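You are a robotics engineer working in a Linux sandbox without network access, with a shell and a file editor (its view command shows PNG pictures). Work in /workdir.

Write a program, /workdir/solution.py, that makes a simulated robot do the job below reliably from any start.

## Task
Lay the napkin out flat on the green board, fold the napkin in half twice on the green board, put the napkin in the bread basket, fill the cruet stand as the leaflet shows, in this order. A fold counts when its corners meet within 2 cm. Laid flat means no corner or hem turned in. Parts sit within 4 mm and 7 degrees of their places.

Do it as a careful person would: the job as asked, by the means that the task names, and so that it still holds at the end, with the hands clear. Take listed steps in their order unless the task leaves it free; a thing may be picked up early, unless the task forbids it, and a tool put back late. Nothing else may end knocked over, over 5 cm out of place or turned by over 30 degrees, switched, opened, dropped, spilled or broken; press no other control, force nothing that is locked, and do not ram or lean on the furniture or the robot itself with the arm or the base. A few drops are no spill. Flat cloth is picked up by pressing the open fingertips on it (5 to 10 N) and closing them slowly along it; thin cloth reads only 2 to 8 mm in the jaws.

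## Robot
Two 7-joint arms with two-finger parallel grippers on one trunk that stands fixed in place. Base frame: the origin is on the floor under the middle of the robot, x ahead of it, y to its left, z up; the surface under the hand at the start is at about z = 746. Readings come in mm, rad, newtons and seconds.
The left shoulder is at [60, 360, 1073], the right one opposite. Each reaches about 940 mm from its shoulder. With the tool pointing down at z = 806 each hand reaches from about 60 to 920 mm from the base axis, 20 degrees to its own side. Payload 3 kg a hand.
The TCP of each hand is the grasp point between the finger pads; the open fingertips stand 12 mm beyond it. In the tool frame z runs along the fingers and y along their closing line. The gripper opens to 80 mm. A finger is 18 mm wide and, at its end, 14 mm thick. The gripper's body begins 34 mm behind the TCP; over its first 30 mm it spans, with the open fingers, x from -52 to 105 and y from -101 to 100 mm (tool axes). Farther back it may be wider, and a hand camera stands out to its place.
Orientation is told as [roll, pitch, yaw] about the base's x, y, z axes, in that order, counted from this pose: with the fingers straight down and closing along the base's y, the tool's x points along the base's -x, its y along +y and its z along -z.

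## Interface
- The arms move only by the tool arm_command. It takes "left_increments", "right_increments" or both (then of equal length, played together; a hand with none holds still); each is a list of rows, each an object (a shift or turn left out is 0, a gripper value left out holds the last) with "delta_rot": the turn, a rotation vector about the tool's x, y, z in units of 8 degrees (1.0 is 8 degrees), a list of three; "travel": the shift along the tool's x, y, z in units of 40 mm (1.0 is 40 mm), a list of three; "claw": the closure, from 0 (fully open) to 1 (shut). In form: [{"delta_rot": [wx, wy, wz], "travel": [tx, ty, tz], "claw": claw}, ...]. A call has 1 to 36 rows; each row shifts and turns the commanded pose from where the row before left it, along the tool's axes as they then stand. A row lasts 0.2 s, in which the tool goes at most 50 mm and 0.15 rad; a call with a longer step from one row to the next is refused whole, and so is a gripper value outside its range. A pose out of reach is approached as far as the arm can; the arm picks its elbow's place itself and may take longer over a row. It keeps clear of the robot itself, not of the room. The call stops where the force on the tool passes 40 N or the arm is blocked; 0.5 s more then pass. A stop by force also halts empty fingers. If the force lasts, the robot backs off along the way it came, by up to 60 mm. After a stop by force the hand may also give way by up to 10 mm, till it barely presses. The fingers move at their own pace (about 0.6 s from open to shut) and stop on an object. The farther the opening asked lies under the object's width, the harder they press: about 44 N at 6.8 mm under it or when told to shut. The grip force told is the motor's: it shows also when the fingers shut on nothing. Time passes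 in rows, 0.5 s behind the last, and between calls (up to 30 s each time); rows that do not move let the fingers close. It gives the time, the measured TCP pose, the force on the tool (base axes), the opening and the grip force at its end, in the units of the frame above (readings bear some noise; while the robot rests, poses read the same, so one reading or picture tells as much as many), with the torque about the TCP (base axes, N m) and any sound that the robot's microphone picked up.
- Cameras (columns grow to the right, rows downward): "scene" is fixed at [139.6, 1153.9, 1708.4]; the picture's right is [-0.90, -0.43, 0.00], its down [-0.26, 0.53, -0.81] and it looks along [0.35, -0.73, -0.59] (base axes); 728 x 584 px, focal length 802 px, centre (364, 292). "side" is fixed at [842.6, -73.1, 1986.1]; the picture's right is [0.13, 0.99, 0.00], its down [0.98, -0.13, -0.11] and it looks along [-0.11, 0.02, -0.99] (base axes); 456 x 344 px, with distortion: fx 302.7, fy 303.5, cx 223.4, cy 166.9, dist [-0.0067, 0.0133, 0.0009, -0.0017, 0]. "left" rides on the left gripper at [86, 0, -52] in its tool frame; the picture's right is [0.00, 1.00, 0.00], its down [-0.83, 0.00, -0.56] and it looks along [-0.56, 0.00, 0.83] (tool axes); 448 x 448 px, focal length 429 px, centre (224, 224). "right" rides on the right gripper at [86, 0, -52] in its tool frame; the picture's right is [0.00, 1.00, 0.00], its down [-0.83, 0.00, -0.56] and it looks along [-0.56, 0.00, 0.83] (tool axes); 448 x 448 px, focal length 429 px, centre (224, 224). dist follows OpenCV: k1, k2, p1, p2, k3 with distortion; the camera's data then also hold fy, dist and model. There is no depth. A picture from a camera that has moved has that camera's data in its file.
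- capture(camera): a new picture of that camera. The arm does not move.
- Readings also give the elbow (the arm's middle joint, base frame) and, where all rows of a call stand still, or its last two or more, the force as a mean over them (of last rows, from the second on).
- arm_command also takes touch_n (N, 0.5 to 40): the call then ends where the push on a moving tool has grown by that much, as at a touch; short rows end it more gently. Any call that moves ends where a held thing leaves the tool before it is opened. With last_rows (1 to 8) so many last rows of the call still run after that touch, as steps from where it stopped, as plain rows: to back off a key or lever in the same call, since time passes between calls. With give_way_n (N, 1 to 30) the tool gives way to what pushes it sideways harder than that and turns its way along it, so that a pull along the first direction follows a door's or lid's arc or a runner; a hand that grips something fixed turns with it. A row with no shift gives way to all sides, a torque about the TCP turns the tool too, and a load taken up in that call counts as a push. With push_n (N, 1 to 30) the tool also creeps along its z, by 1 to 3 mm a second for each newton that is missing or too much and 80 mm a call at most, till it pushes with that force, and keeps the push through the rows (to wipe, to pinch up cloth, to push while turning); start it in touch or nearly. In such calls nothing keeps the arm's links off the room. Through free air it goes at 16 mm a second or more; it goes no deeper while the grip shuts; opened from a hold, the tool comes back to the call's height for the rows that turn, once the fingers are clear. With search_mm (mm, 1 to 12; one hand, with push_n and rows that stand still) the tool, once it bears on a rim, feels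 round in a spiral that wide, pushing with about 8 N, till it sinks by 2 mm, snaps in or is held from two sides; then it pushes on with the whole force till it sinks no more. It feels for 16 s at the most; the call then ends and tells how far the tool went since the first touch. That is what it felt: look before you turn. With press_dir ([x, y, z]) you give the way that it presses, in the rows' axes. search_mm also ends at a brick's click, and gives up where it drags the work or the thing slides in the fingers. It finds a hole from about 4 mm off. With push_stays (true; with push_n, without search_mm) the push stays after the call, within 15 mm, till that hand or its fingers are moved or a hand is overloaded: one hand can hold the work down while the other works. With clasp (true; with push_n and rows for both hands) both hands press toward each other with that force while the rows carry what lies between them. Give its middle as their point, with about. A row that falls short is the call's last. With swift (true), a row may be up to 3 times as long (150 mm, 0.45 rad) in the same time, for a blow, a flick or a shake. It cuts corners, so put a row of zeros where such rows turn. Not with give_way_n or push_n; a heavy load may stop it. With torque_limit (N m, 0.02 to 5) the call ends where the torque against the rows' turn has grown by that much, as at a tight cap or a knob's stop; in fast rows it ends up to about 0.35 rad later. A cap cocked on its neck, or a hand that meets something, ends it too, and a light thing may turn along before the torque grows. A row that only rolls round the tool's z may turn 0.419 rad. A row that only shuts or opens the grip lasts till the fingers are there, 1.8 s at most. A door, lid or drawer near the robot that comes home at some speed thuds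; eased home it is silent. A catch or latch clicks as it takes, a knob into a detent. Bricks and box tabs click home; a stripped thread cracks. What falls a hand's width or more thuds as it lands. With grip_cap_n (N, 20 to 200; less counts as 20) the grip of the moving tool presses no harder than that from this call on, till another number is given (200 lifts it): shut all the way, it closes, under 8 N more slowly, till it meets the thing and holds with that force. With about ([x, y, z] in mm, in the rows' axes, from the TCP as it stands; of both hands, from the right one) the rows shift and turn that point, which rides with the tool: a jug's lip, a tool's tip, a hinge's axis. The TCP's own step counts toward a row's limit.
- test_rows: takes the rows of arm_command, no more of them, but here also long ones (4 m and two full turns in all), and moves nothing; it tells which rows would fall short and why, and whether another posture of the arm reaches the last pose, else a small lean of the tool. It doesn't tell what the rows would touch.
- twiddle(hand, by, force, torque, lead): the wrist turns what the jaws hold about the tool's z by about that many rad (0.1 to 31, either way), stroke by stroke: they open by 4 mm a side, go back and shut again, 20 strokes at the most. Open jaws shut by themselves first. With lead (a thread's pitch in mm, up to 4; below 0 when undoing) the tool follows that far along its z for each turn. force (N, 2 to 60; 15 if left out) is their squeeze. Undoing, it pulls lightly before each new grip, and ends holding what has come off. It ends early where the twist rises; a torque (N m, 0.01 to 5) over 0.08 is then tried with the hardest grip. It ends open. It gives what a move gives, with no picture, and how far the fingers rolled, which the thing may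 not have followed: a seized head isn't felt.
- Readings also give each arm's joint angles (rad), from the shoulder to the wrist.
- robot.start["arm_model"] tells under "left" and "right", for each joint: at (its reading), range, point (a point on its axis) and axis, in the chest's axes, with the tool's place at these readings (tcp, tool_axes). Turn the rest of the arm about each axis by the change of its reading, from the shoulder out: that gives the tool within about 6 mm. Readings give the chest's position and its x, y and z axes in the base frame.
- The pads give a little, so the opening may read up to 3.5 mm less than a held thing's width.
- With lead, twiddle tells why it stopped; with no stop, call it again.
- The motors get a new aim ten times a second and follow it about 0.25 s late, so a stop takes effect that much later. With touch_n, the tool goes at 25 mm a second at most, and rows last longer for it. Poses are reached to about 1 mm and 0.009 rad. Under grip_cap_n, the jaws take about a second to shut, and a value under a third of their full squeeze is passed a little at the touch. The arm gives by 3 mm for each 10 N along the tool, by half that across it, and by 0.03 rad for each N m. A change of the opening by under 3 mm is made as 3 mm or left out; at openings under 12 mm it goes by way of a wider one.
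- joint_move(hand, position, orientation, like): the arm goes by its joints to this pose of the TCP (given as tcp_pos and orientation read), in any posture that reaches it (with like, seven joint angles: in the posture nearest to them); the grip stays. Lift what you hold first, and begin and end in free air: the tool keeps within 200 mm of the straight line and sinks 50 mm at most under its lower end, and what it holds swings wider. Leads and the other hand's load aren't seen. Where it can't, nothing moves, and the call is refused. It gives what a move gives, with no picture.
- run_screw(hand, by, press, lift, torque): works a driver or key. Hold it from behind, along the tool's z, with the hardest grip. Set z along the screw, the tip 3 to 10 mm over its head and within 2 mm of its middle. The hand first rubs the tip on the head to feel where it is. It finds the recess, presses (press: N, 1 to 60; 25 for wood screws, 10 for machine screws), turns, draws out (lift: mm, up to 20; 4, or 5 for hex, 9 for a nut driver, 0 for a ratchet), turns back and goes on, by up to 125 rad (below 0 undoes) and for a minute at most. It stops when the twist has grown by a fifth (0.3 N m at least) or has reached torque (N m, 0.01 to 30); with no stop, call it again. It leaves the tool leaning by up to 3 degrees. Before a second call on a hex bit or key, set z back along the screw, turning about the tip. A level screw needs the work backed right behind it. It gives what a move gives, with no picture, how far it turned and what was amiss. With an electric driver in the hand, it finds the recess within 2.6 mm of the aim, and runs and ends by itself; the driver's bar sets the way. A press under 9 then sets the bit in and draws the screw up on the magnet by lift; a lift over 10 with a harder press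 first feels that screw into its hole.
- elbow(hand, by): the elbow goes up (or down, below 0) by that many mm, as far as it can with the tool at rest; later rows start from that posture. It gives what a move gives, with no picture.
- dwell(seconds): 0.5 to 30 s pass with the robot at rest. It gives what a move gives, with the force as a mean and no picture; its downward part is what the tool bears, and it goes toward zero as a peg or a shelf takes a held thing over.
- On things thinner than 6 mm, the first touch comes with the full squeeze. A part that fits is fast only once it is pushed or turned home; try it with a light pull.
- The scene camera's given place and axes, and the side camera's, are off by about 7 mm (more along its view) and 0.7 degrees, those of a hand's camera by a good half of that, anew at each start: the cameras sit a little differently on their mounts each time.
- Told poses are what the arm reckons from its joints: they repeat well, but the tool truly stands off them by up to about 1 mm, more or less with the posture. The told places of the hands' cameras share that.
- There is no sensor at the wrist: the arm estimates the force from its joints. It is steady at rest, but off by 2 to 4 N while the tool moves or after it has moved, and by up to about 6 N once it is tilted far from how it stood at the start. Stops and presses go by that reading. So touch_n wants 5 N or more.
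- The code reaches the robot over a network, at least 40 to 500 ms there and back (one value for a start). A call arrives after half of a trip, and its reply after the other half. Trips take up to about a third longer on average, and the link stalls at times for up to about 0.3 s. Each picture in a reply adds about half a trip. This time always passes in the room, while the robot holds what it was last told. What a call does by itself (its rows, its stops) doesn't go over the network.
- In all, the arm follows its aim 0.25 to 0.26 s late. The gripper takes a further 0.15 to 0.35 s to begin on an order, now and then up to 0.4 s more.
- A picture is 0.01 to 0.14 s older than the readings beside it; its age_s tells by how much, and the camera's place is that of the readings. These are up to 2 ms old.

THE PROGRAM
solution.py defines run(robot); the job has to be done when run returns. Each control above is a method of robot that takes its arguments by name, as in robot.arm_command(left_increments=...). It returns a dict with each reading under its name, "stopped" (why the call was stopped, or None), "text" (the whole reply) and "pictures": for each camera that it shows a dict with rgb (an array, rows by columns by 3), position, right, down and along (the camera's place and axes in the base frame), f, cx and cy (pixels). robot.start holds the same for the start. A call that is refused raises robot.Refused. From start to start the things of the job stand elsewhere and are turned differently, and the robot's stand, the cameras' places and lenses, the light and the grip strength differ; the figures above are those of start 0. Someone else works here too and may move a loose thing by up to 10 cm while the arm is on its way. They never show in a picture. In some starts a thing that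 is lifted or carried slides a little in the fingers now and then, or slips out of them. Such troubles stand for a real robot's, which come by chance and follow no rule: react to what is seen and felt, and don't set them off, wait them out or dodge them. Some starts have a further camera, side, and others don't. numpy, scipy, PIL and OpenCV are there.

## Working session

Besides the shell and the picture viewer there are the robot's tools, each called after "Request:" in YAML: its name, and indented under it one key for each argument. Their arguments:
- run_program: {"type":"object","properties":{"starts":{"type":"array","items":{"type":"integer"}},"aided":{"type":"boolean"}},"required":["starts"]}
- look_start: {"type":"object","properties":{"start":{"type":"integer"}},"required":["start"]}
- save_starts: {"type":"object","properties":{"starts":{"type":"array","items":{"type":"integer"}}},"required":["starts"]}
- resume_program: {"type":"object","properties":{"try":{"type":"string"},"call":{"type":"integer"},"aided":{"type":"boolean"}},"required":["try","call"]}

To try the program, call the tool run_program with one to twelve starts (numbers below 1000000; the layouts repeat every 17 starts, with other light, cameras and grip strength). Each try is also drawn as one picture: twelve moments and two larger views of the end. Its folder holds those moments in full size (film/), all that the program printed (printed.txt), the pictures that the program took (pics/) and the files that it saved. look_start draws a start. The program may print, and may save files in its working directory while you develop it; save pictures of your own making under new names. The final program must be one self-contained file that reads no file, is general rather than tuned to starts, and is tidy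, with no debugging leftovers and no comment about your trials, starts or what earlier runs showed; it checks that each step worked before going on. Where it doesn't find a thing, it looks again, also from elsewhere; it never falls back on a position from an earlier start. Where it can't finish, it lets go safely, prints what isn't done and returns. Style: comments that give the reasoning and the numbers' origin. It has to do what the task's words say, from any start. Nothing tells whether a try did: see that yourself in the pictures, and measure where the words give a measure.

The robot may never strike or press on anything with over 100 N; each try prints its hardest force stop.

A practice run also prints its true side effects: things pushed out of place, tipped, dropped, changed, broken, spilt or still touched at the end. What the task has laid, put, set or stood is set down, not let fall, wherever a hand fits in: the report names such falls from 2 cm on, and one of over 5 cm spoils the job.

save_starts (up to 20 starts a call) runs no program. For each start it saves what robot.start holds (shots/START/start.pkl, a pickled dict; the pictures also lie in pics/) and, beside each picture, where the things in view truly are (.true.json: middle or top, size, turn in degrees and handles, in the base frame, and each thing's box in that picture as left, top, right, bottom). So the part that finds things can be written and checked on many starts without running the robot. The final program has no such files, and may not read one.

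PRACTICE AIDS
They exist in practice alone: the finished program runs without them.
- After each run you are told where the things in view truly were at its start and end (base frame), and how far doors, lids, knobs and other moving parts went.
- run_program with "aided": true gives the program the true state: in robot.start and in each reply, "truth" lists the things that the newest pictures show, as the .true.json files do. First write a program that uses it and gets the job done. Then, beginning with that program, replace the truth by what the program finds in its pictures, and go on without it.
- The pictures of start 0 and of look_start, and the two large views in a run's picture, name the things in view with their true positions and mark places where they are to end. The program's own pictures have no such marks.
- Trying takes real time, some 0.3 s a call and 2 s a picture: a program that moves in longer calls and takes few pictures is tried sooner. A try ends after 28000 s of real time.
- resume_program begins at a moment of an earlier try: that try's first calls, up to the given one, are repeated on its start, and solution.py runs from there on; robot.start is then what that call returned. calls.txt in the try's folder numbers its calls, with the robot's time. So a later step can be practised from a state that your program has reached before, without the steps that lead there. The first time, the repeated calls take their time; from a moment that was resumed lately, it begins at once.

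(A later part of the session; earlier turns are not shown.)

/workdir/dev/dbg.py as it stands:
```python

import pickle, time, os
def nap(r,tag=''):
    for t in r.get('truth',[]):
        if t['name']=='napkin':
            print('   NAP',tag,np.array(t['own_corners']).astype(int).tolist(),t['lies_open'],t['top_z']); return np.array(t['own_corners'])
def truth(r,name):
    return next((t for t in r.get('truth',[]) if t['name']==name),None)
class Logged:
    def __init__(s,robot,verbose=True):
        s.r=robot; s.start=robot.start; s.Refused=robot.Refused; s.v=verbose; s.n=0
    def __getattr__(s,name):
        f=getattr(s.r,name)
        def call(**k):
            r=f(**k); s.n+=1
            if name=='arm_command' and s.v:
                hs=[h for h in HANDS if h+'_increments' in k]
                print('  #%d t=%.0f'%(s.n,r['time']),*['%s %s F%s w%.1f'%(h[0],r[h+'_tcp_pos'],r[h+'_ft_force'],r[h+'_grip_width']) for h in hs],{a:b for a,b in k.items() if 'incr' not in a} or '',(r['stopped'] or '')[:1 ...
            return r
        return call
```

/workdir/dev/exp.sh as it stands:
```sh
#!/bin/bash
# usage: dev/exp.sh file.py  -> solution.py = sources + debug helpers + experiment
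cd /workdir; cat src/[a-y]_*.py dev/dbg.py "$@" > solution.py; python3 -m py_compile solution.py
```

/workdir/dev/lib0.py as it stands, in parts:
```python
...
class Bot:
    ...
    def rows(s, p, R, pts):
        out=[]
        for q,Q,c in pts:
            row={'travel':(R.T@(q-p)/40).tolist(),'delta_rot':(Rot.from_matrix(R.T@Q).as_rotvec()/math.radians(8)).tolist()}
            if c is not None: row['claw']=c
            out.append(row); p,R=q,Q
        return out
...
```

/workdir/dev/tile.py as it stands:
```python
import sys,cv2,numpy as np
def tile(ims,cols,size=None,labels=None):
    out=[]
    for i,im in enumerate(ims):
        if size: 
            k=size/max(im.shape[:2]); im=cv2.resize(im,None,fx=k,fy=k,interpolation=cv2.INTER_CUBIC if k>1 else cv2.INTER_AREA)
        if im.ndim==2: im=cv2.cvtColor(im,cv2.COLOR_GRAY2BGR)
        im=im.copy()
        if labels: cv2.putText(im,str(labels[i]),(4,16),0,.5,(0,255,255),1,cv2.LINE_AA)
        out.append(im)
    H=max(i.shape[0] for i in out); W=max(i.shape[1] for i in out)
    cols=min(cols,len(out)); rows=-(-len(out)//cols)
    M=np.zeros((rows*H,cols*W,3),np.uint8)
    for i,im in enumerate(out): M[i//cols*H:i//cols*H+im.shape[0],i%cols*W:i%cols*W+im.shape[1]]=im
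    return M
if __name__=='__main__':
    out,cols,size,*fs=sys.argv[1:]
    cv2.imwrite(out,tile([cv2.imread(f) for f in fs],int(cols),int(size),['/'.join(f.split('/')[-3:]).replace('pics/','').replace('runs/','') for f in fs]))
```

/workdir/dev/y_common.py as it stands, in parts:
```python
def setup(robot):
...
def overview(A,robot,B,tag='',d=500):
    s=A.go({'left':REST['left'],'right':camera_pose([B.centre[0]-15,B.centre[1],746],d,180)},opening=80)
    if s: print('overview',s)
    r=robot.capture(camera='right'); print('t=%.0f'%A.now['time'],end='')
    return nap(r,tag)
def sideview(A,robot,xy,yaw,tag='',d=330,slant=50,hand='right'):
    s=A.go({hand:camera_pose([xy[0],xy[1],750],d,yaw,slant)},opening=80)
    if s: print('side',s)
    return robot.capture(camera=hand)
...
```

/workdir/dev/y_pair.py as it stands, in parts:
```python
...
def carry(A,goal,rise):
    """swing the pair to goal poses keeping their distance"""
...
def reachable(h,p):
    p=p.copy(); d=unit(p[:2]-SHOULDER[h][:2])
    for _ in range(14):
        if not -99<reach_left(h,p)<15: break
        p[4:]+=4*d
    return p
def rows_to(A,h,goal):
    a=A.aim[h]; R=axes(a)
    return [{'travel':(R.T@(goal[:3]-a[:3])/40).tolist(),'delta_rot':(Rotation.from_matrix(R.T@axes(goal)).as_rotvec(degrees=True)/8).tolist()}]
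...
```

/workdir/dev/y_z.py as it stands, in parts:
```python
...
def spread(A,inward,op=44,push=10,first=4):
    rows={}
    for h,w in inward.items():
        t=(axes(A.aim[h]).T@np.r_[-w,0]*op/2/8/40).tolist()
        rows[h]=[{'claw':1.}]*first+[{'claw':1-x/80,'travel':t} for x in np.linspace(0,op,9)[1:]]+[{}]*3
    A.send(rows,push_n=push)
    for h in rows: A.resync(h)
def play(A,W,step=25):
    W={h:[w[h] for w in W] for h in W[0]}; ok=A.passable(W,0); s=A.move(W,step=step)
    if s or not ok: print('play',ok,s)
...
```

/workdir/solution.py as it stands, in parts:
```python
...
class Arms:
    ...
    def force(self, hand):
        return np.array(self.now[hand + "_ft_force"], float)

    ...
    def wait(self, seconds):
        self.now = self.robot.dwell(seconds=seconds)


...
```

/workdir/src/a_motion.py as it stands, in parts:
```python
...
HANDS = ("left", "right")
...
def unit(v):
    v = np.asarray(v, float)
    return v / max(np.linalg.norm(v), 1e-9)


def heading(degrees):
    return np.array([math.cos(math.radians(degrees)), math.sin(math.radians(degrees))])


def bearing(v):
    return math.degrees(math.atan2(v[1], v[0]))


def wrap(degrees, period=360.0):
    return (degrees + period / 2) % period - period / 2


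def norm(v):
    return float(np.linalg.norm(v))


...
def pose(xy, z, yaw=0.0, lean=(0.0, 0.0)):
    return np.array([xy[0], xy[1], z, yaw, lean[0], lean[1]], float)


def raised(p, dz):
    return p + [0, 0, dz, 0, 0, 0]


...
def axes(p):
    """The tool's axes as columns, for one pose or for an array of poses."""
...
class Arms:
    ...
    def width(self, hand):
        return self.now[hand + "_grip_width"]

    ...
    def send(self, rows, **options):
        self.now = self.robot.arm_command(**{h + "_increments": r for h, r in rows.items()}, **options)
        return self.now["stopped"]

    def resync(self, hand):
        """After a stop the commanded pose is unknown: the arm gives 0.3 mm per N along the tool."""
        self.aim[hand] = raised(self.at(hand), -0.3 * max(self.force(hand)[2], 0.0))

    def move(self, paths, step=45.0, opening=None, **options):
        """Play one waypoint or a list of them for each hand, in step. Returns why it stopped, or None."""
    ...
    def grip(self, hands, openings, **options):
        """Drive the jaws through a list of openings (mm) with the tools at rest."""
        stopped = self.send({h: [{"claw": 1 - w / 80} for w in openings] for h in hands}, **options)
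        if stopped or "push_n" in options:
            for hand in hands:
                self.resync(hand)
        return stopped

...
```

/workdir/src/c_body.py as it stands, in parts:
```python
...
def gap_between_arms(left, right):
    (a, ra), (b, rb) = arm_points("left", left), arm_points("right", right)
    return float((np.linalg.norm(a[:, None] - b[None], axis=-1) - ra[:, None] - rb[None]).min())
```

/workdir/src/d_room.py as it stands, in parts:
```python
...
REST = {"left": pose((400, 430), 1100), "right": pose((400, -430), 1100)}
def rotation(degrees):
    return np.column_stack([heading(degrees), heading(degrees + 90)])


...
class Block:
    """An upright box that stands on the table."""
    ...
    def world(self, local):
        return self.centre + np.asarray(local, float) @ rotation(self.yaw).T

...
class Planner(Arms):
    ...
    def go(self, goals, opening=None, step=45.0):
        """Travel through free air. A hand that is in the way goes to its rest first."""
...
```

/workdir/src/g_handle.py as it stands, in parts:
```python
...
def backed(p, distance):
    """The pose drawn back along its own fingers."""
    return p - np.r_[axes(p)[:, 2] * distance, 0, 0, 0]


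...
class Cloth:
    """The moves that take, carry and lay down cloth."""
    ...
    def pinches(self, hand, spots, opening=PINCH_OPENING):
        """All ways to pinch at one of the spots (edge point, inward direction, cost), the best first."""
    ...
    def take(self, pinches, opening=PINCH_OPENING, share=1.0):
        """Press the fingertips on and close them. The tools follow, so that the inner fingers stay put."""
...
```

View /workdir/view/a.png

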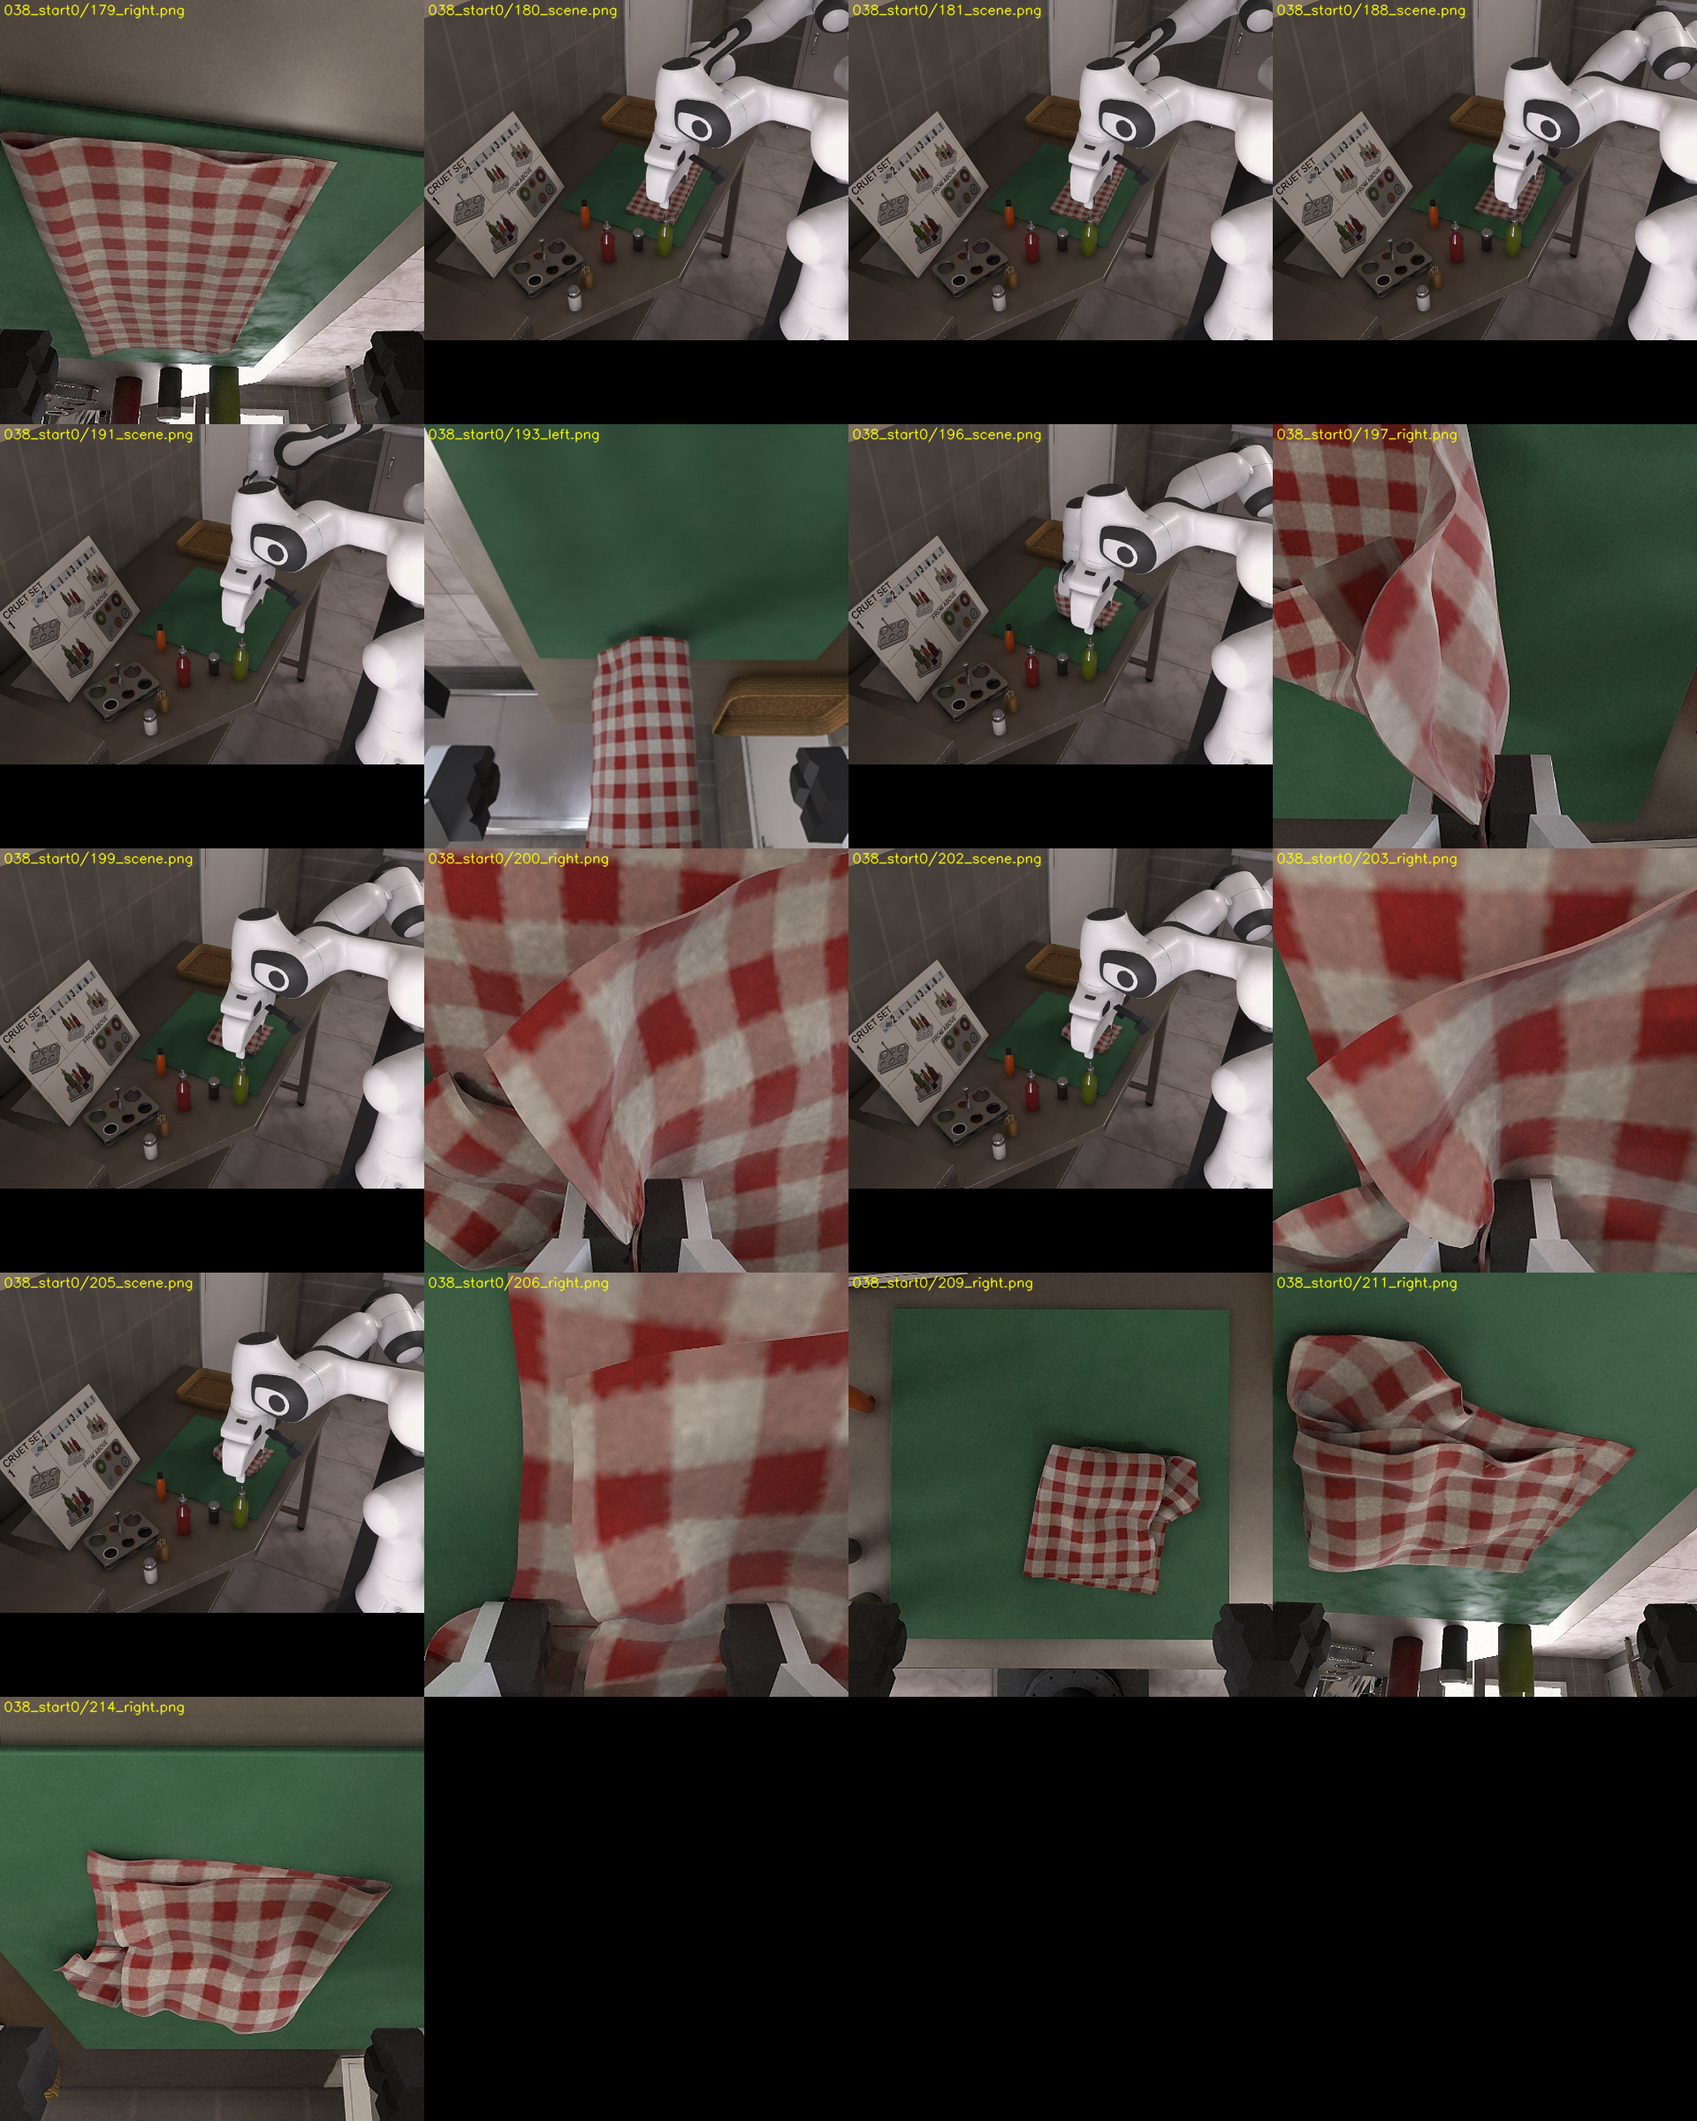

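```bash
cd /workdir && cat > dev/y15.py <<'EOF'
def take2(A,P,opening=44,push=10,share=1.0):
    A.go({h: backed(p.pose, 50) for h, p in P.items()}, opening); A.move({h: backed(p.pose, 3) for h, p in P.items()}, step=20)
    A.grip(P,[opening]*9,push_n=push,give_way_n=1,grip_cap_n=20); rows={}
    for h,p in P.items():
        follow=(axes(p.pose).T@np.r_[p.inward,0]*share*opening/2/10/40).tolist()
        rows[h]=[{"claw":1-w/80,"travel":follow} for w in np.linspace(opening,0,11)[1:]]+[{"claw":1.0}]*2
    A.send(rows,push_n=push)
    for h in P: A.resync(h)
    print('widths',[A.width(h) for h in P])
def run(robot):
    robot=Logged(robot,0); A,B=setup(robot); C=Cloth(A,B)
    S=lambda tag:nap(robot.capture(camera='scene'),tag)
    A.obstacles=A.obstacles[1:]+[Block(B.world((0,628)),0,(600,400),885)]
    K=S('start')[:,:2]; A.go({'right':REST['right']})
    for h,tip,n,push,op in (('right',K[1],heading(45),20,44),('left',K[0],heading(-45),20,56)):
        P=C.pinches(h,[(tip,n,0)],op)[0]; print(P.pose.round())
        take2(A,{h:P},op,push); S('taken'); robot.capture(camera=h)
        s=A.aim[h]; A.move({h:s+np.r_[n*10,45,0,0,0]},step=15); S('up'); robot.capture(camera=h)
        A.move({h:raised(s,5)},step=15); spread(A,{h:n},op); S('open'); robot.capture(camera=h)
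        A.move({h:backed(A.aim[h],45)},step=25); A.go({h:REST[h]})
    overview(A,robot,B)
EOF
dev/exp.sh dev/y_common.py dev/y_pair.py dev/y_z.py dev/y15.py
```

```text
(no output)
```

Request:
resume_program:
  try: "037_start0"
  call: 137
  aided: true

```text
start 0: the program ran to its end; ended at 314 s after 35 calls; force stops 0; side effects: none; picture: runs/039_start0/film.png
truly, at the start (base frame, mm): napkin middle [586.0, -309.0, 758.0], its own corners [[638.0, -295.0, 740.0], [674.0, -344.0, 762.0], [602.0, -392.0, 778.0], [512.0, -215.0, 741.0]], 29% lying open; green board top [645.0, 40.0, 746.0], turned 90.0 degrees; bread basket top [860.0, -352.0, 745.0], turned -89.0 degrees; cruet stand middle [739.0, 482.0, 796.0], turned -112.0 degrees; oil cruet middle [476.0, 279.0, 810.0], turned -132.0 degrees; chilli oil bottle middle [731.0, 284.0, 789.0], turned -150.0 degrees; vinegar cruet middle [606.0, 373.0, 810.0], turned -104.0 degrees; salt shaker middle [603.0, 552.0, 773.0], turned 129.0 degrees; toothpick holder middle [612.0, 479.0, 771.0], turned -154.0 degrees; pepper shaker middle [548.0, 302.0, 773.0], turned 99.0 degrees; cruet stand leaflet middle [965.0, 375.0, 873.0], turned -84.0 degrees
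truly, at the end (base frame, mm): napkin middle [568.0, -8.0, 748.0], its own corners [[500.0, 132.0, 749.0], [520.0, -158.0, 748.0], [485.0, -175.0, 746.0], [486.0, 157.0, 748.0]], 49% lying open; green board top [645.0, 40.0, 746.0], turned 90.0 degrees; bread basket top [860.0, -352.0, 745.0], turned -89.0 degrees; cruet stand middle [739.0, 482.0, 796.0], turned -112.0 degrees; oil cruet middle [476.0, 279.0, 810.0], turned -132.0 degrees; chilli oil bottle middle [731.0, 284.0, 789.0], turned -150.0 degrees; vinegar cruet middle [606.0, 373.0, 810.0], turned -104.0 degrees; salt shaker middle [603.0, 552.0, 773.0], turned 129.0 degrees; toothpick holder middle [612.0, 479.0, 771.0], turned -154.0 degrees; pepper shaker middle [548.0, 302.0, 773.0], turned 99.0 degrees
   NAP start [[487, 164, 747], [519, -159, 748], [507, -160, 747], [491, 177, 747]] 0.51 759.0
[ 540. -138.  760.  -45.    0.   -0.]
widths [2.2]
   NAP taken [[487, 163, 747], [550, -128, 747], [541, -131, 746], [490, 176, 747]] 0.49 763.0
   NAP up [[487, 163, 747], [558, -120, 776], [519, -145, 747], [490, 175, 747]] 0.5 795.0
   NAP open [[482, 147, 747], [522, -157, 747], [487, -180, 747], [486, 158, 747]] 0.51 767.0
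[ 512.  139.  760. -135.   -0.   -0.]
widths [3.3]
   NAP taken [[521, 109, 760], [522, -160, 748], [487, -177, 745], [525, 119, 746]] 0.48 773.0
   NAP up [[527, 104, 796], [522, -160, 748], [487, -177, 745], [529, 115, 778]] 0.47 809.0
   NAP open [[498, 133, 748], [520, -158, 748], [485, -175, 746], [485, 158, 746]] 0.49 768.0
t=313   NAP  [[500, 132, 749], [520, -158, 748], [485, -175, 746], [486, 157, 748]] 0.49 768.0
```

```bash
cd /workdir && python3 dev/tile.py view/a.png 4 400 $(ls runs/039*/pics/*.png | grep -v scene | tail -7)
```

```text
(no output)
```

View /workdir/view/a.png

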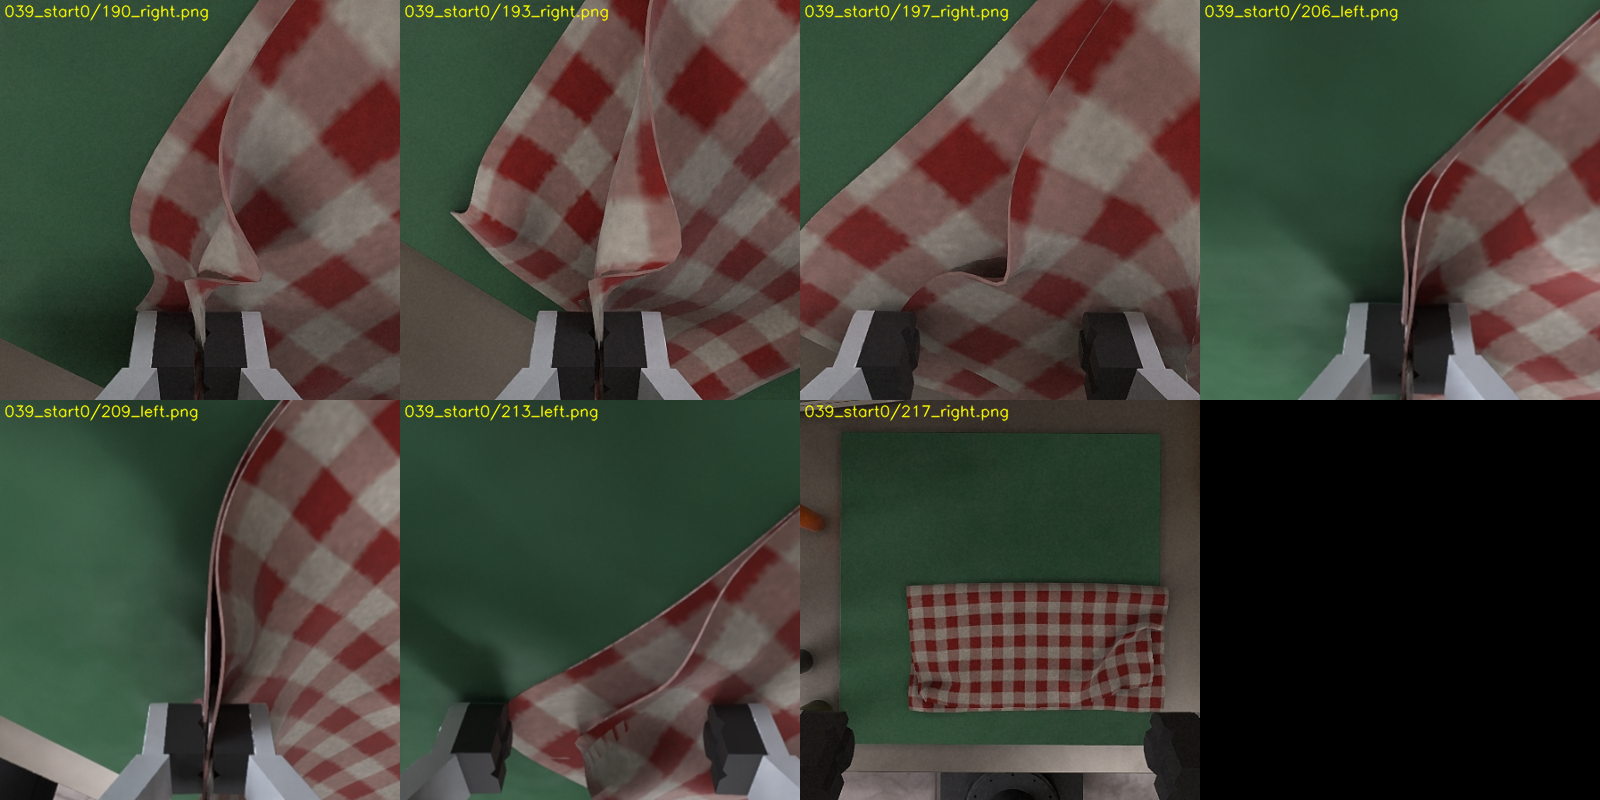

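```bash
cd /workdir && cat > dev/y_z2.py <<'EOF'
def pair_pinch(A,C,spots):
    """parallel grippers, cameras outward, leaning apart"""
    o={'left':'right','right':'left'}; c={}
    for h in HANDS:
        e,n=spots[h]; away=unit(e-spots[o[h]][0])
        c[h]=[p for p in C.pinches(h,[(e,n,0)]) if heading(p.pose[3])@away<0]
    best=[(a.cost**2+b.cost**2,a,b) for a in c['left'] for b in c['right'] if gap_between_arms(a.pose,b.pose)>0]
    _,a,b=min(best,key=lambda x:x[0]); print('P',a.pose.round(),b.pose.round(),gap_between_arms(a.pose,b.pose))
    return {'left':a,'right':b}
def zfold2(A,C,robot,P,n,travel,hem,S,free,base=20,toe=12,lateral=0,tilt=0,corner='left'):
    t=heading(travel); side={'left':1,'right':-1}; b1=travel-90; rho=wrap(travel+180-bearing(n)); R=rotation(rho)
    ok=C.take(P); print(ok,[A.width(h) for h in HANDS]); K=S('taken')
    if not ok: raise SystemExit
    s=dict(A.aim); L=295; half=norm(s['left'][:2]-s['right'][:2])/2
    Q={h:pose(hem-t*base+side[h]*half*heading(b1),764,s[h][3]+rho,-side[h]*heading(b1)*17) for h in HANDS}
    print('Q',[Q[h].round().tolist() for h in HANDS],gap_between_arms(Q['left'],Q['right']))
    def at(d,z,k=0,j=0):
        return {h:reachable(h,Q[h]+np.r_[-t*(d-base)-side[h]*heading(b1)*2*k,z,side[h]*toe*k,-side[h]*heading(b1)*8*k+t*tilt*j]) for h in HANDS}
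    A.move({h:raised(A.aim[h],25) for h in HANDS},step=15)
    play(A,[{h:s[h]+np.r_[n*L*.35,L*.75,0,0,0] for h in HANDS},{h:s[h]+np.r_[n*L*.35,L+35,0,0,0] for h in HANDS}],35)
    carry(A,at(-45,L+30,1),0); S('hang'); [robot.capture(camera=h) for h in HANDS]
    play(A,[at(-35,L+5,1),at(-5,L-15,1),at(50,L-48,1),at(130,L-105,.5),at(195,138)],20); K=S('laid')[:,:2]
    k=(K[free[0]]+K[free[1]])/2; out=side[corner]*heading(b1)
    shift=k-t*base-out*22-Q[corner][:2]; print('shift',shift)
    for h in HANDS: Q[h][:2]+=shift
    play(A,[at(165,124),at(120,108),at(86,76),at(56,38)]); S('near'); [robot.capture(camera=h) for h in HANDS]
    play(A,[at(base+10,13,0,1),at(base,0,0,1)],10); S('down')
    spread(A,{h:-t for h in HANDS},push=6); S('open'); [robot.capture(camera=h) for h in HANDS]
    A.move({h:backed(A.aim[h],45) for h in HANDS},step=25)
    return k
EOF
cat > dev/y16.py <<'EOF'
def run(robot):
    robot=Logged(robot,0); A,B=setup(robot); C=Cloth(A,B)
    S=lambda tag:nap(robot.capture(camera='scene'),tag)
    A.obstacles=A.obstacles[1:]+[Block(B.world((0,628)),0,(600,400),885)]
    K=S('start')[:,:2]; A.go({'right':REST['right']})
    n=heading(93); e=heading(3); c=np.array([519.,-160.])-n*10
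    P=pair_pinch(A,C,{'left':(c+e*20,n),'right':(c+e*125,n)})
    k=zfold2(A,C,robot,P,n,180,B.world((-130,-40)),S,(0,3),tilt=-3)
    overview(A,robot,B)
    sideview(A,robot,k+(50,-60),100,d=240,slant=55)
    sideview(A,robot,k+(40,-40),0,d=240,slant=55)
EOF
dev/exp.sh dev/y_common.py dev/y_pair.py dev/y_z.py dev/y_z2.py dev/y16.py
```

```text
(no output)
```

Request:
resume_program:
  try: "037_start0"
  call: 137
  aided: true

```text
start 0: the program ran to its end; ended at 312 s after 33 calls; force stops 0; side effects: none; picture: runs/040_start0/film.png
truly, at the start (base frame, mm): napkin middle [586.0, -309.0, 758.0], its own corners [[638.0, -295.0, 740.0], [674.0, -344.0, 762.0], [602.0, -392.0, 778.0], [512.0, -215.0, 741.0]], 29% lying open; green board top [645.0, 40.0, 746.0], turned 90.0 degrees; bread basket top [860.0, -352.0, 745.0], turned -89.0 degrees; cruet stand middle [739.0, 482.0, 796.0], turned -112.0 degrees; oil cruet middle [476.0, 279.0, 810.0], turned -132.0 degrees; chilli oil bottle middle [731.0, 284.0, 789.0], turned -150.0 degrees; vinegar cruet middle [606.0, 373.0, 810.0], turned -104.0 degrees; salt shaker middle [603.0, 552.0, 773.0], turned 129.0 degrees; toothpick holder middle [612.0, 479.0, 771.0], turned -154.0 degrees; pepper shaker middle [548.0, 302.0, 773.0], turned 99.0 degrees; cruet stand leaflet middle [965.0, 375.0, 873.0], turned -84.0 degrees
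truly, at the end (base frame, mm): napkin middle [551.0, -36.0, 755.0], its own corners [[503.0, 115.0, 748.0], [495.0, 33.0, 748.0], [560.0, -120.0, 757.0], [478.0, -25.0, 746.0]], 32% lying open; green board top [645.0, 40.0, 746.0], turned 90.0 degrees; bread basket top [860.0, -352.0, 745.0], turned -89.0 degrees; cruet stand middle [739.0, 482.0, 796.0], turned -112.0 degrees; oil cruet middle [476.0, 279.0, 810.0], turned -132.0 degrees; chilli oil bottle middle [731.0, 284.0, 789.0], turned -150.0 degrees; vinegar cruet middle [606.0, 373.0, 810.0], turned -104.0 degrees; salt shaker middle [603.0, 552.0, 773.0], turned 129.0 degrees; toothpick holder middle [612.0, 479.0, 771.0], turned -154.0 degrees; pepper shaker middle [548.0, 302.0, 773.0], turned 99.0 degrees
   NAP start [[487, 164, 747], [519, -159, 748], [507, -160, 747], [491, 177, 747]] 0.51 759.0
P [ 538. -140.  760.    3.   24.    1.] [ 643. -134.  760.  183.  -24.   -1.] 22.149599400766874
True [12.3, 13.2]
   NAP taken [[487, 163, 747], [525, -125, 754], [518, -134, 760], [490, 175, 747]] 0.46 775.0
Q [[535.0, 50.0, 764.0, -90.0, -0.0, -17.0], [535.0, -50.0, 764.0, 90.0, 0.0, 17.0]] 18.53065642410627
carry True None
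   NAP hang [[476, 77, 771], [459, 64, 1078], [473, -114, 921], [512, -27, 747]] 0.13 1103.0
   NAP laid [[524, 113, 749], [702, 69, 893], [618, -112, 763], [511, -26, 749]] 0.38 911.0
shift [  2.5       -28.9095725]
   NAP near [[531, 115, 748], [566, 41, 791], [612, -115, 756], [511, -26, 749]] 0.32 813.0
   NAP down [[536, 117, 748], [529, 35, 752], [591, -119, 756], [511, -24, 747]] 0.29 790.0
   NAP open [[503, 115, 748], [497, 33, 748], [561, -118, 756], [479, -24, 746]] 0.32 788.0
t=303   NAP  [[503, 115, 748], [495, 33, 748], [560, -120, 757], [478, -25, 746]] 0.32 789.0
```

```bash
cd /workdir && python3 dev/tile.py view/a.png 3 448 $(ls runs/040*/pics/*.png | grep -v scene | tail -9)
```

```text
(no output)
```

View /workdir/view/a.png

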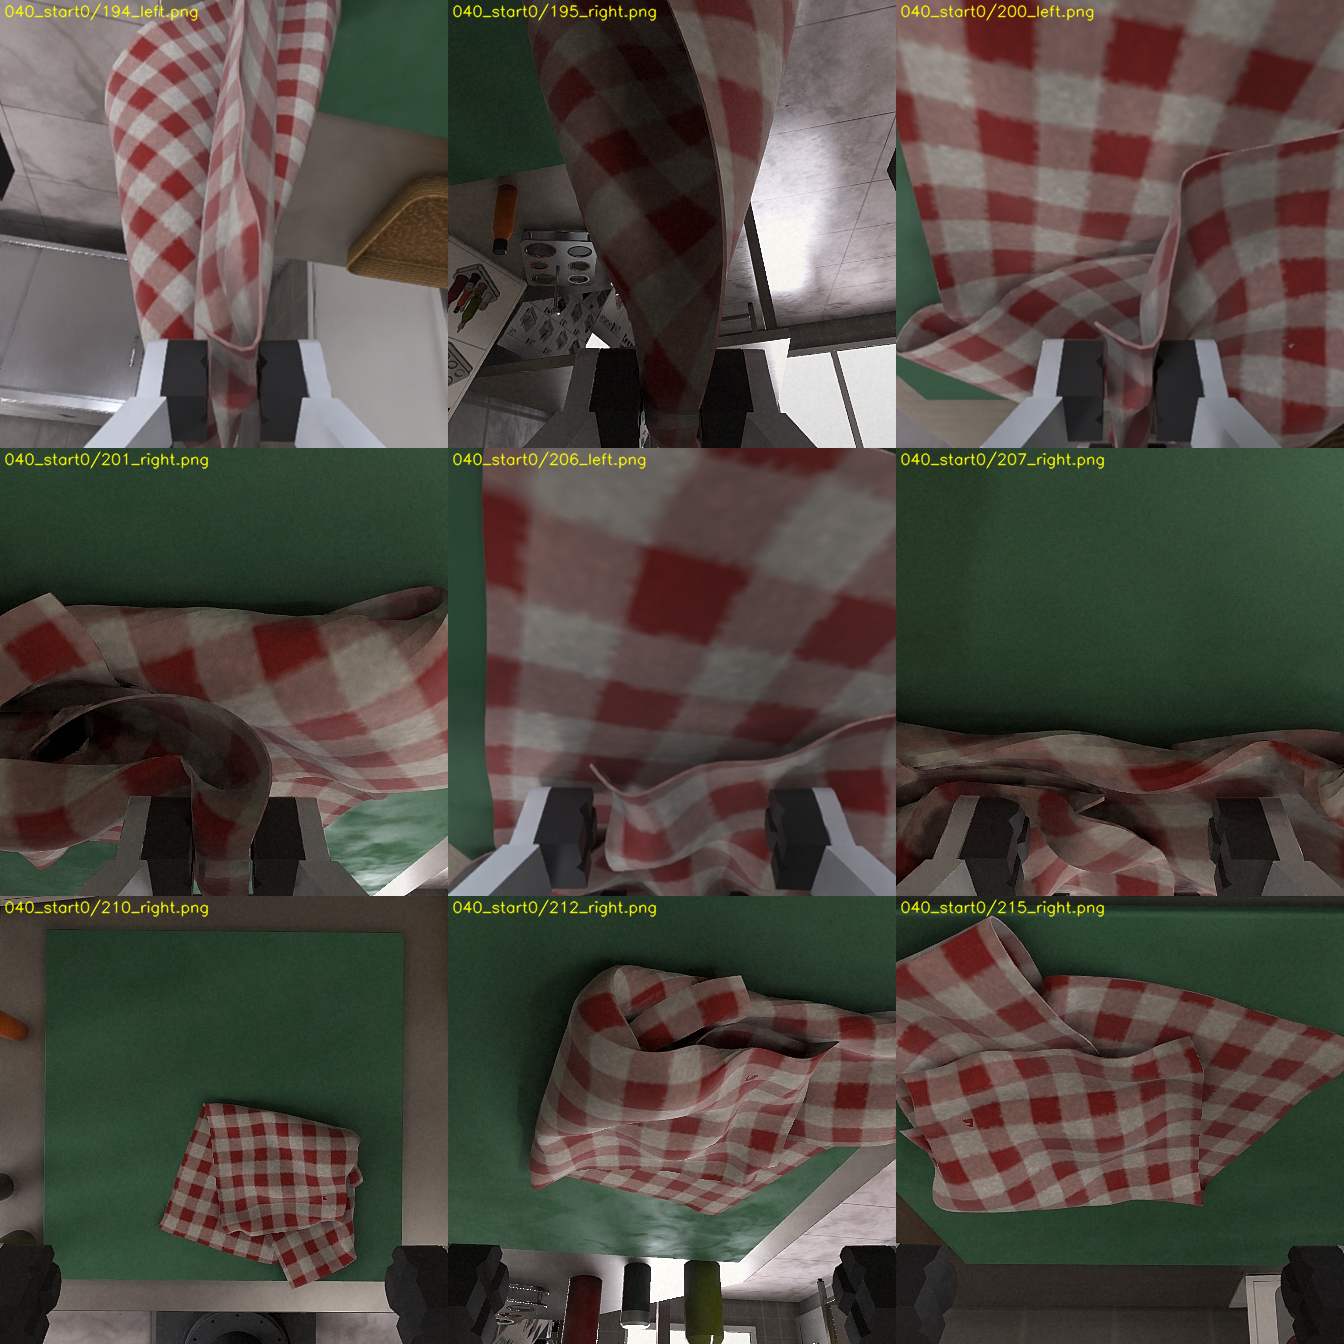

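```bash
cd /workdir && cat > dev/y17.py <<'EOF'
def share(A,h,n):
    F=A.force(h)[2]; T=np.array(A.now[h+'_torque']); m=T[:2]@np.array([n[1],-n[0]])
    return 'F%.1f M%.3f z%.1f lean%.1f w%.1f'%(F,m,A.at(h)[2],A.at(h)[4:]@n,A.width(h))
def slide(A,h,n,w0,w1,push,k=3):
    t=(axes(A.aim[h]).T@np.r_[n,0]*(w0-w1)/2/k/40).tolist()
    A.send({h:[{'claw':1-w/80,'travel':t} for w in np.linspace(w0,w1,k+1)[1:]]+[{}]*2},push_n=push); A.resync(h); print('    ',share(A,h,n))
def tip(A,h,n,deg):
    q=A.aim[h].copy(); q[4:]-=n*deg; A.send({h:rows_to(A,h,q)+[{}]*2}); A.aim[h]=q
def run(robot):
    robot=Logged(robot,0); A,B=setup(robot); C=Cloth(A,B)
    S=lambda tag:nap(robot.capture(camera='scene'),tag)
    A.obstacles=A.obstacles[1:]+[Block(B.world((0,628)),0,(600,400),885)]
    K=S('start')[:,:2]; A.go({'right':REST['right']})
    for h,c,n,push,op in (('right',K[1],heading(45),25,48),('left',K[0],heading(-45),25,48)):
        p=C.pinches(h,[(c+n*4,n,0)],op)[0].pose
        A.go({h:backed(p,50)},op); A.move({h:backed(p,4)},step=20); A.wait(.5); print('air',share(A,h,n))
        A.grip([h],[op]*9,push_n=push,give_way_n=1,grip_cap_n=20); print('level',share(A,h,n))
        for w0,w1 in ((48,36),(36,24),(24,12),(12,0)): slide(A,h,n,w0,w1,push)
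        S('taken'); robot.capture(camera=h)
        s=A.aim[h]; A.move({h:s+np.r_[n*10,45,0,0,0]},step=15); S('up'); robot.capture(camera=h)
        A.move({h:raised(s,10)},step=15); A.grip([h],[0]*5,push_n=push); print('down',share(A,h,n))
        for w0,w1 in ((0,16),(16,28),(28,38),(38,48)): slide(A,h,n,w0,w1,push)
        S('open'); robot.capture(camera=h)
        A.move({h:backed(A.aim[h],45)},step=25); A.go({h:REST[h]})
    overview(A,robot,B)
EOF
dev/exp.sh dev/y_common.py dev/y_pair.py dev/y_z.py dev/y17.py; sed -i 's/^def nap(r,tag=..):/&/' solution.py
```

```text
(no output)
```

Request:
resume_program:
  try: "037_start0"
  call: 137
  aided: true

```text
start 0: the program ran to its end; ended at 336 s after 51 calls; force stops 0; side effects: none; picture: runs/041_start0/film.png
truly, at the start (base frame, mm): napkin middle [586.0, -309.0, 758.0], its own corners [[638.0, -295.0, 740.0], [674.0, -344.0, 762.0], [602.0, -392.0, 778.0], [512.0, -215.0, 741.0]], 29% lying open; green board top [645.0, 40.0, 746.0], turned 90.0 degrees; bread basket top [860.0, -352.0, 745.0], turned -89.0 degrees; cruet stand middle [739.0, 482.0, 796.0], turned -112.0 degrees; oil cruet middle [476.0, 279.0, 810.0], turned -132.0 degrees; chilli oil bottle middle [731.0, 284.0, 789.0], turned -150.0 degrees; vinegar cruet middle [606.0, 373.0, 810.0], turned -104.0 degrees; salt shaker middle [603.0, 552.0, 773.0], turned 129.0 degrees; toothpick holder middle [612.0, 479.0, 771.0], turned -154.0 degrees; pepper shaker middle [548.0, 302.0, 773.0], turned 99.0 degrees; cruet stand leaflet middle [965.0, 375.0, 873.0], turned -84.0 degrees
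truly, at the end (base frame, mm): napkin middle [574.0, -8.0, 748.0], its own corners [[497.0, 131.0, 751.0], [522.0, -156.0, 752.0], [496.0, -176.0, 747.0], [488.0, 155.0, 747.0]], 50% lying open; green board top [645.0, 40.0, 746.0], turned 90.0 degrees; bread basket top [860.0, -352.0, 745.0], turned -89.0 degrees; cruet stand middle [739.0, 482.0, 796.0], turned -112.0 degrees; oil cruet middle [476.0, 279.0, 810.0], turned -132.0 degrees; chilli oil bottle middle [731.0, 284.0, 789.0], turned -150.0 degrees; vinegar cruet middle [606.0, 373.0, 810.0], turned -104.0 degrees; salt shaker middle [603.0, 552.0, 773.0], turned 129.0 degrees; toothpick holder middle [612.0, 479.0, 771.0], turned -154.0 degrees; pepper shaker middle [548.0, 302.0, 773.0], turned 99.0 degrees
   NAP start [[487, 164, 747], [519, -159, 748], [507, -160, 747], [491, 177, 747]] 0.51 759.0
air F0.8 M-0.021 z763.7 lean-0.2 w47.7
level F25.7 M-0.071 z759.9 lean-0.2 w48.0
     F24.0 M0.148 z760.0 lean-0.2 w35.6
     F24.3 M0.134 z759.9 lean-0.3 w23.8
     F25.7 M0.120 z759.9 lean-0.4 w10.6
     F24.2 M0.035 z759.8 lean-0.1 w2.2
   NAP taken [[487, 161, 747], [552, -126, 747], [541, -129, 746], [490, 174, 747]] 0.48 773.0
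   NAP up [[486, 161, 747], [560, -115, 771], [527, -153, 747], [490, 174, 747]] 0.5 803.0
down F26.4 M0.042 z759.8 lean0.2 w2.2
     F24.9 M-0.035 z759.8 lean0.4 w15.4
     F24.3 M-0.148 z759.9 lean0.2 w27.7
     F23.9 M-0.191 z759.7 lean0.1 w37.0
     F24.2 M-0.276 z759.8 lean0.1 w48.0
   NAP open [[482, 146, 747], [523, -155, 747], [494, -179, 747], [485, 157, 747]] 0.5 773.0
air F1.2 M0.057 z762.6 lean-0.2 w48.2
level F23.4 M0.014 z759.1 lean0.5 w48.0
     F22.9 M0.205 z759.4 lean0.4 w36.3
     F24.0 M0.255 z759.4 lean0.5 w24.2
     F23.2 M0.403 z759.5 lean0.6 w11.0
     F24.8 M0.262 z759.5 lean0.2 w2.6
   NAP taken [[515, 109, 760], [523, -155, 752], [496, -176, 747], [518, 124, 746]] 0.47 772.0
   NAP up [[522, 104, 795], [523, -155, 752], [496, -176, 747], [527, 116, 773]] 0.46 806.0
down F24.3 M0.099 z759.5 lean0.9 w2.6
     F26.4 M-0.170 z759.3 lean1.0 w15.8
     F24.6 M-0.318 z759.3 lean0.9 w28.4
     F25.5 M-0.057 z759.2 lean0.7 w38.1
     F25.4 M-0.262 z759.4 lean0.7 w47.3
   NAP open [[501, 123, 748], [522, -156, 752], [496, -176, 747], [487, 154, 746]] 0.49 770.0
t=335   NAP  [[497, 131, 751], [522, -156, 752], [496, -176, 747], [488, 155, 747]] 0.5 770.0
```

```bash
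cd /workdir && python3 dev/tile.py view/a.png 4 360 $(ls runs/041*/pics/*.png | grep -v scene | tail -7)
```

```text
(no output)
```

View /workdir/view/a.png

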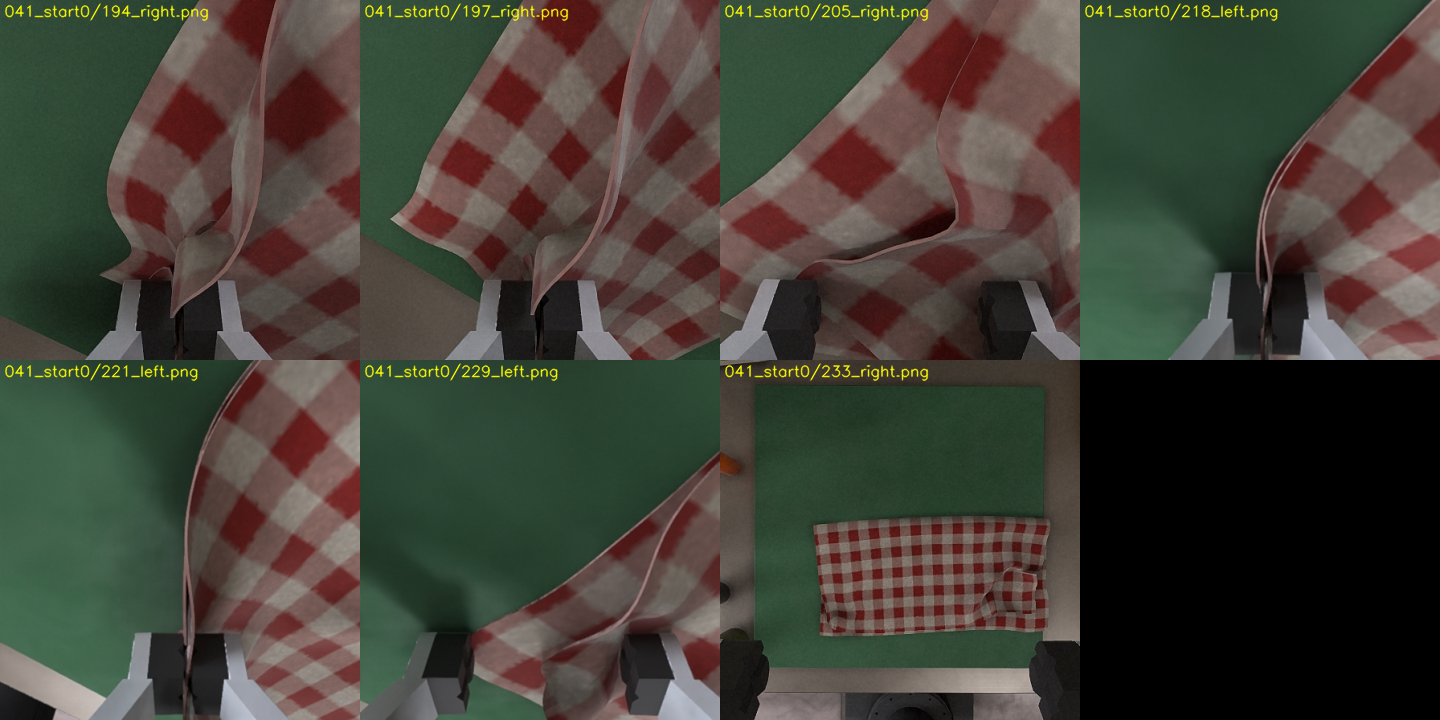

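```bash
cd /workdir && python3 - <<'EOF'
s=open('dev/y_z2.py').read()
s=s.replace("ok=C.take(P); print(ok,[A.width(h) for h in HANDS]); K=S('taken')","ok=C.take(P); print(ok,[A.width(h) for h in HANDS]); A.grip(HANDS,[0]*4,grip_cap_n=200); print([A.width(h) for h in HANDS]); K=S('taken')\n    if max(A.width(h) for h in HANDS)>8:\n        [robot.capture(camera=h) for h in HANDS]; raise SystemExit")
open('dev/y_z2.py','w').write(s)
EOF
sed -i 's/tilt=-3/tilt=3/' dev/y16.py; dev/exp.sh dev/y_common.py dev/y_pair.py dev/y_z.py dev/y_z2.py dev/y16.py
```

```text
(no output)
```

Request:
resume_program:
  try: "037_start0"
  call: 137
  aided: true

```text
start 0: the program ran to its end; ended at 274 s after 11 calls; force stops 0; side effects: napkin is still touched; picture: runs/042_start0/film.png
truly, at the start (base frame, mm): napkin middle [586.0, -309.0, 758.0], its own corners [[638.0, -295.0, 740.0], [674.0, -344.0, 762.0], [602.0, -392.0, 778.0], [512.0, -215.0, 741.0]], 29% lying open; green board top [645.0, 40.0, 746.0], turned 90.0 degrees; bread basket top [860.0, -352.0, 745.0], turned -89.0 degrees; cruet stand middle [739.0, 482.0, 796.0], turned -112.0 degrees; oil cruet middle [476.0, 279.0, 810.0], turned -132.0 degrees; chilli oil bottle middle [731.0, 284.0, 789.0], turned -150.0 degrees; vinegar cruet middle [606.0, 373.0, 810.0], turned -104.0 degrees; salt shaker middle [603.0, 552.0, 773.0], turned 129.0 degrees; toothpick holder middle [612.0, 479.0, 771.0], turned -154.0 degrees; pepper shaker middle [548.0, 302.0, 773.0], turned 99.0 degrees; cruet stand leaflet middle [965.0, 375.0, 873.0], turned -84.0 degrees
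truly, at the end (base frame, mm): napkin middle [579.0, 15.0, 748.0], its own corners [[487.0, 163.0, 747.0], [528.0, -130.0, 749.0], [513.0, -132.0, 747.0], [490.0, 175.0, 747.0]], 45% lying open; green board top [645.0, 40.0, 746.0], turned 90.0 degrees; bread basket top [860.0, -352.0, 745.0], turned -89.0 degrees; cruet stand middle [739.0, 482.0, 796.0], turned -112.0 degrees; oil cruet middle [476.0, 279.0, 810.0], turned -132.0 degrees; chilli oil bottle middle [731.0, 284.0, 789.0], turned -150.0 degrees; vinegar cruet middle [606.0, 373.0, 810.0], turned -104.0 degrees; salt shaker middle [603.0, 552.0, 773.0], turned 129.0 degrees; toothpick holder middle [612.0, 479.0, 771.0], turned -154.0 degrees; pepper shaker middle [548.0, 302.0, 773.0], turned 99.0 degrees; bread basket middle [860.0, -352.0, 760.0], turned -89.0 degrees
   NAP start [[487, 164, 747], [519, -159, 748], [507, -160, 747], [491, 177, 747]] 0.51 759.0
P [ 538. -140.  760.    3.   24.    1.] [ 643. -134.  760.  183.  -24.   -1.] 22.149599400766874
True [11.4, 13.2]
[4.2, 11.4]
   NAP taken [[487, 163, 747], [528, -130, 749], [513, -132, 747], [490, 175, 747]] 0.45 773.0
```

```bash
cd /workdir && python3 dev/tile.py view/a.png 3 448 $(ls runs/042*/pics/*.png | grep -v scene | tail -9)
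```

```text
(no output)
```

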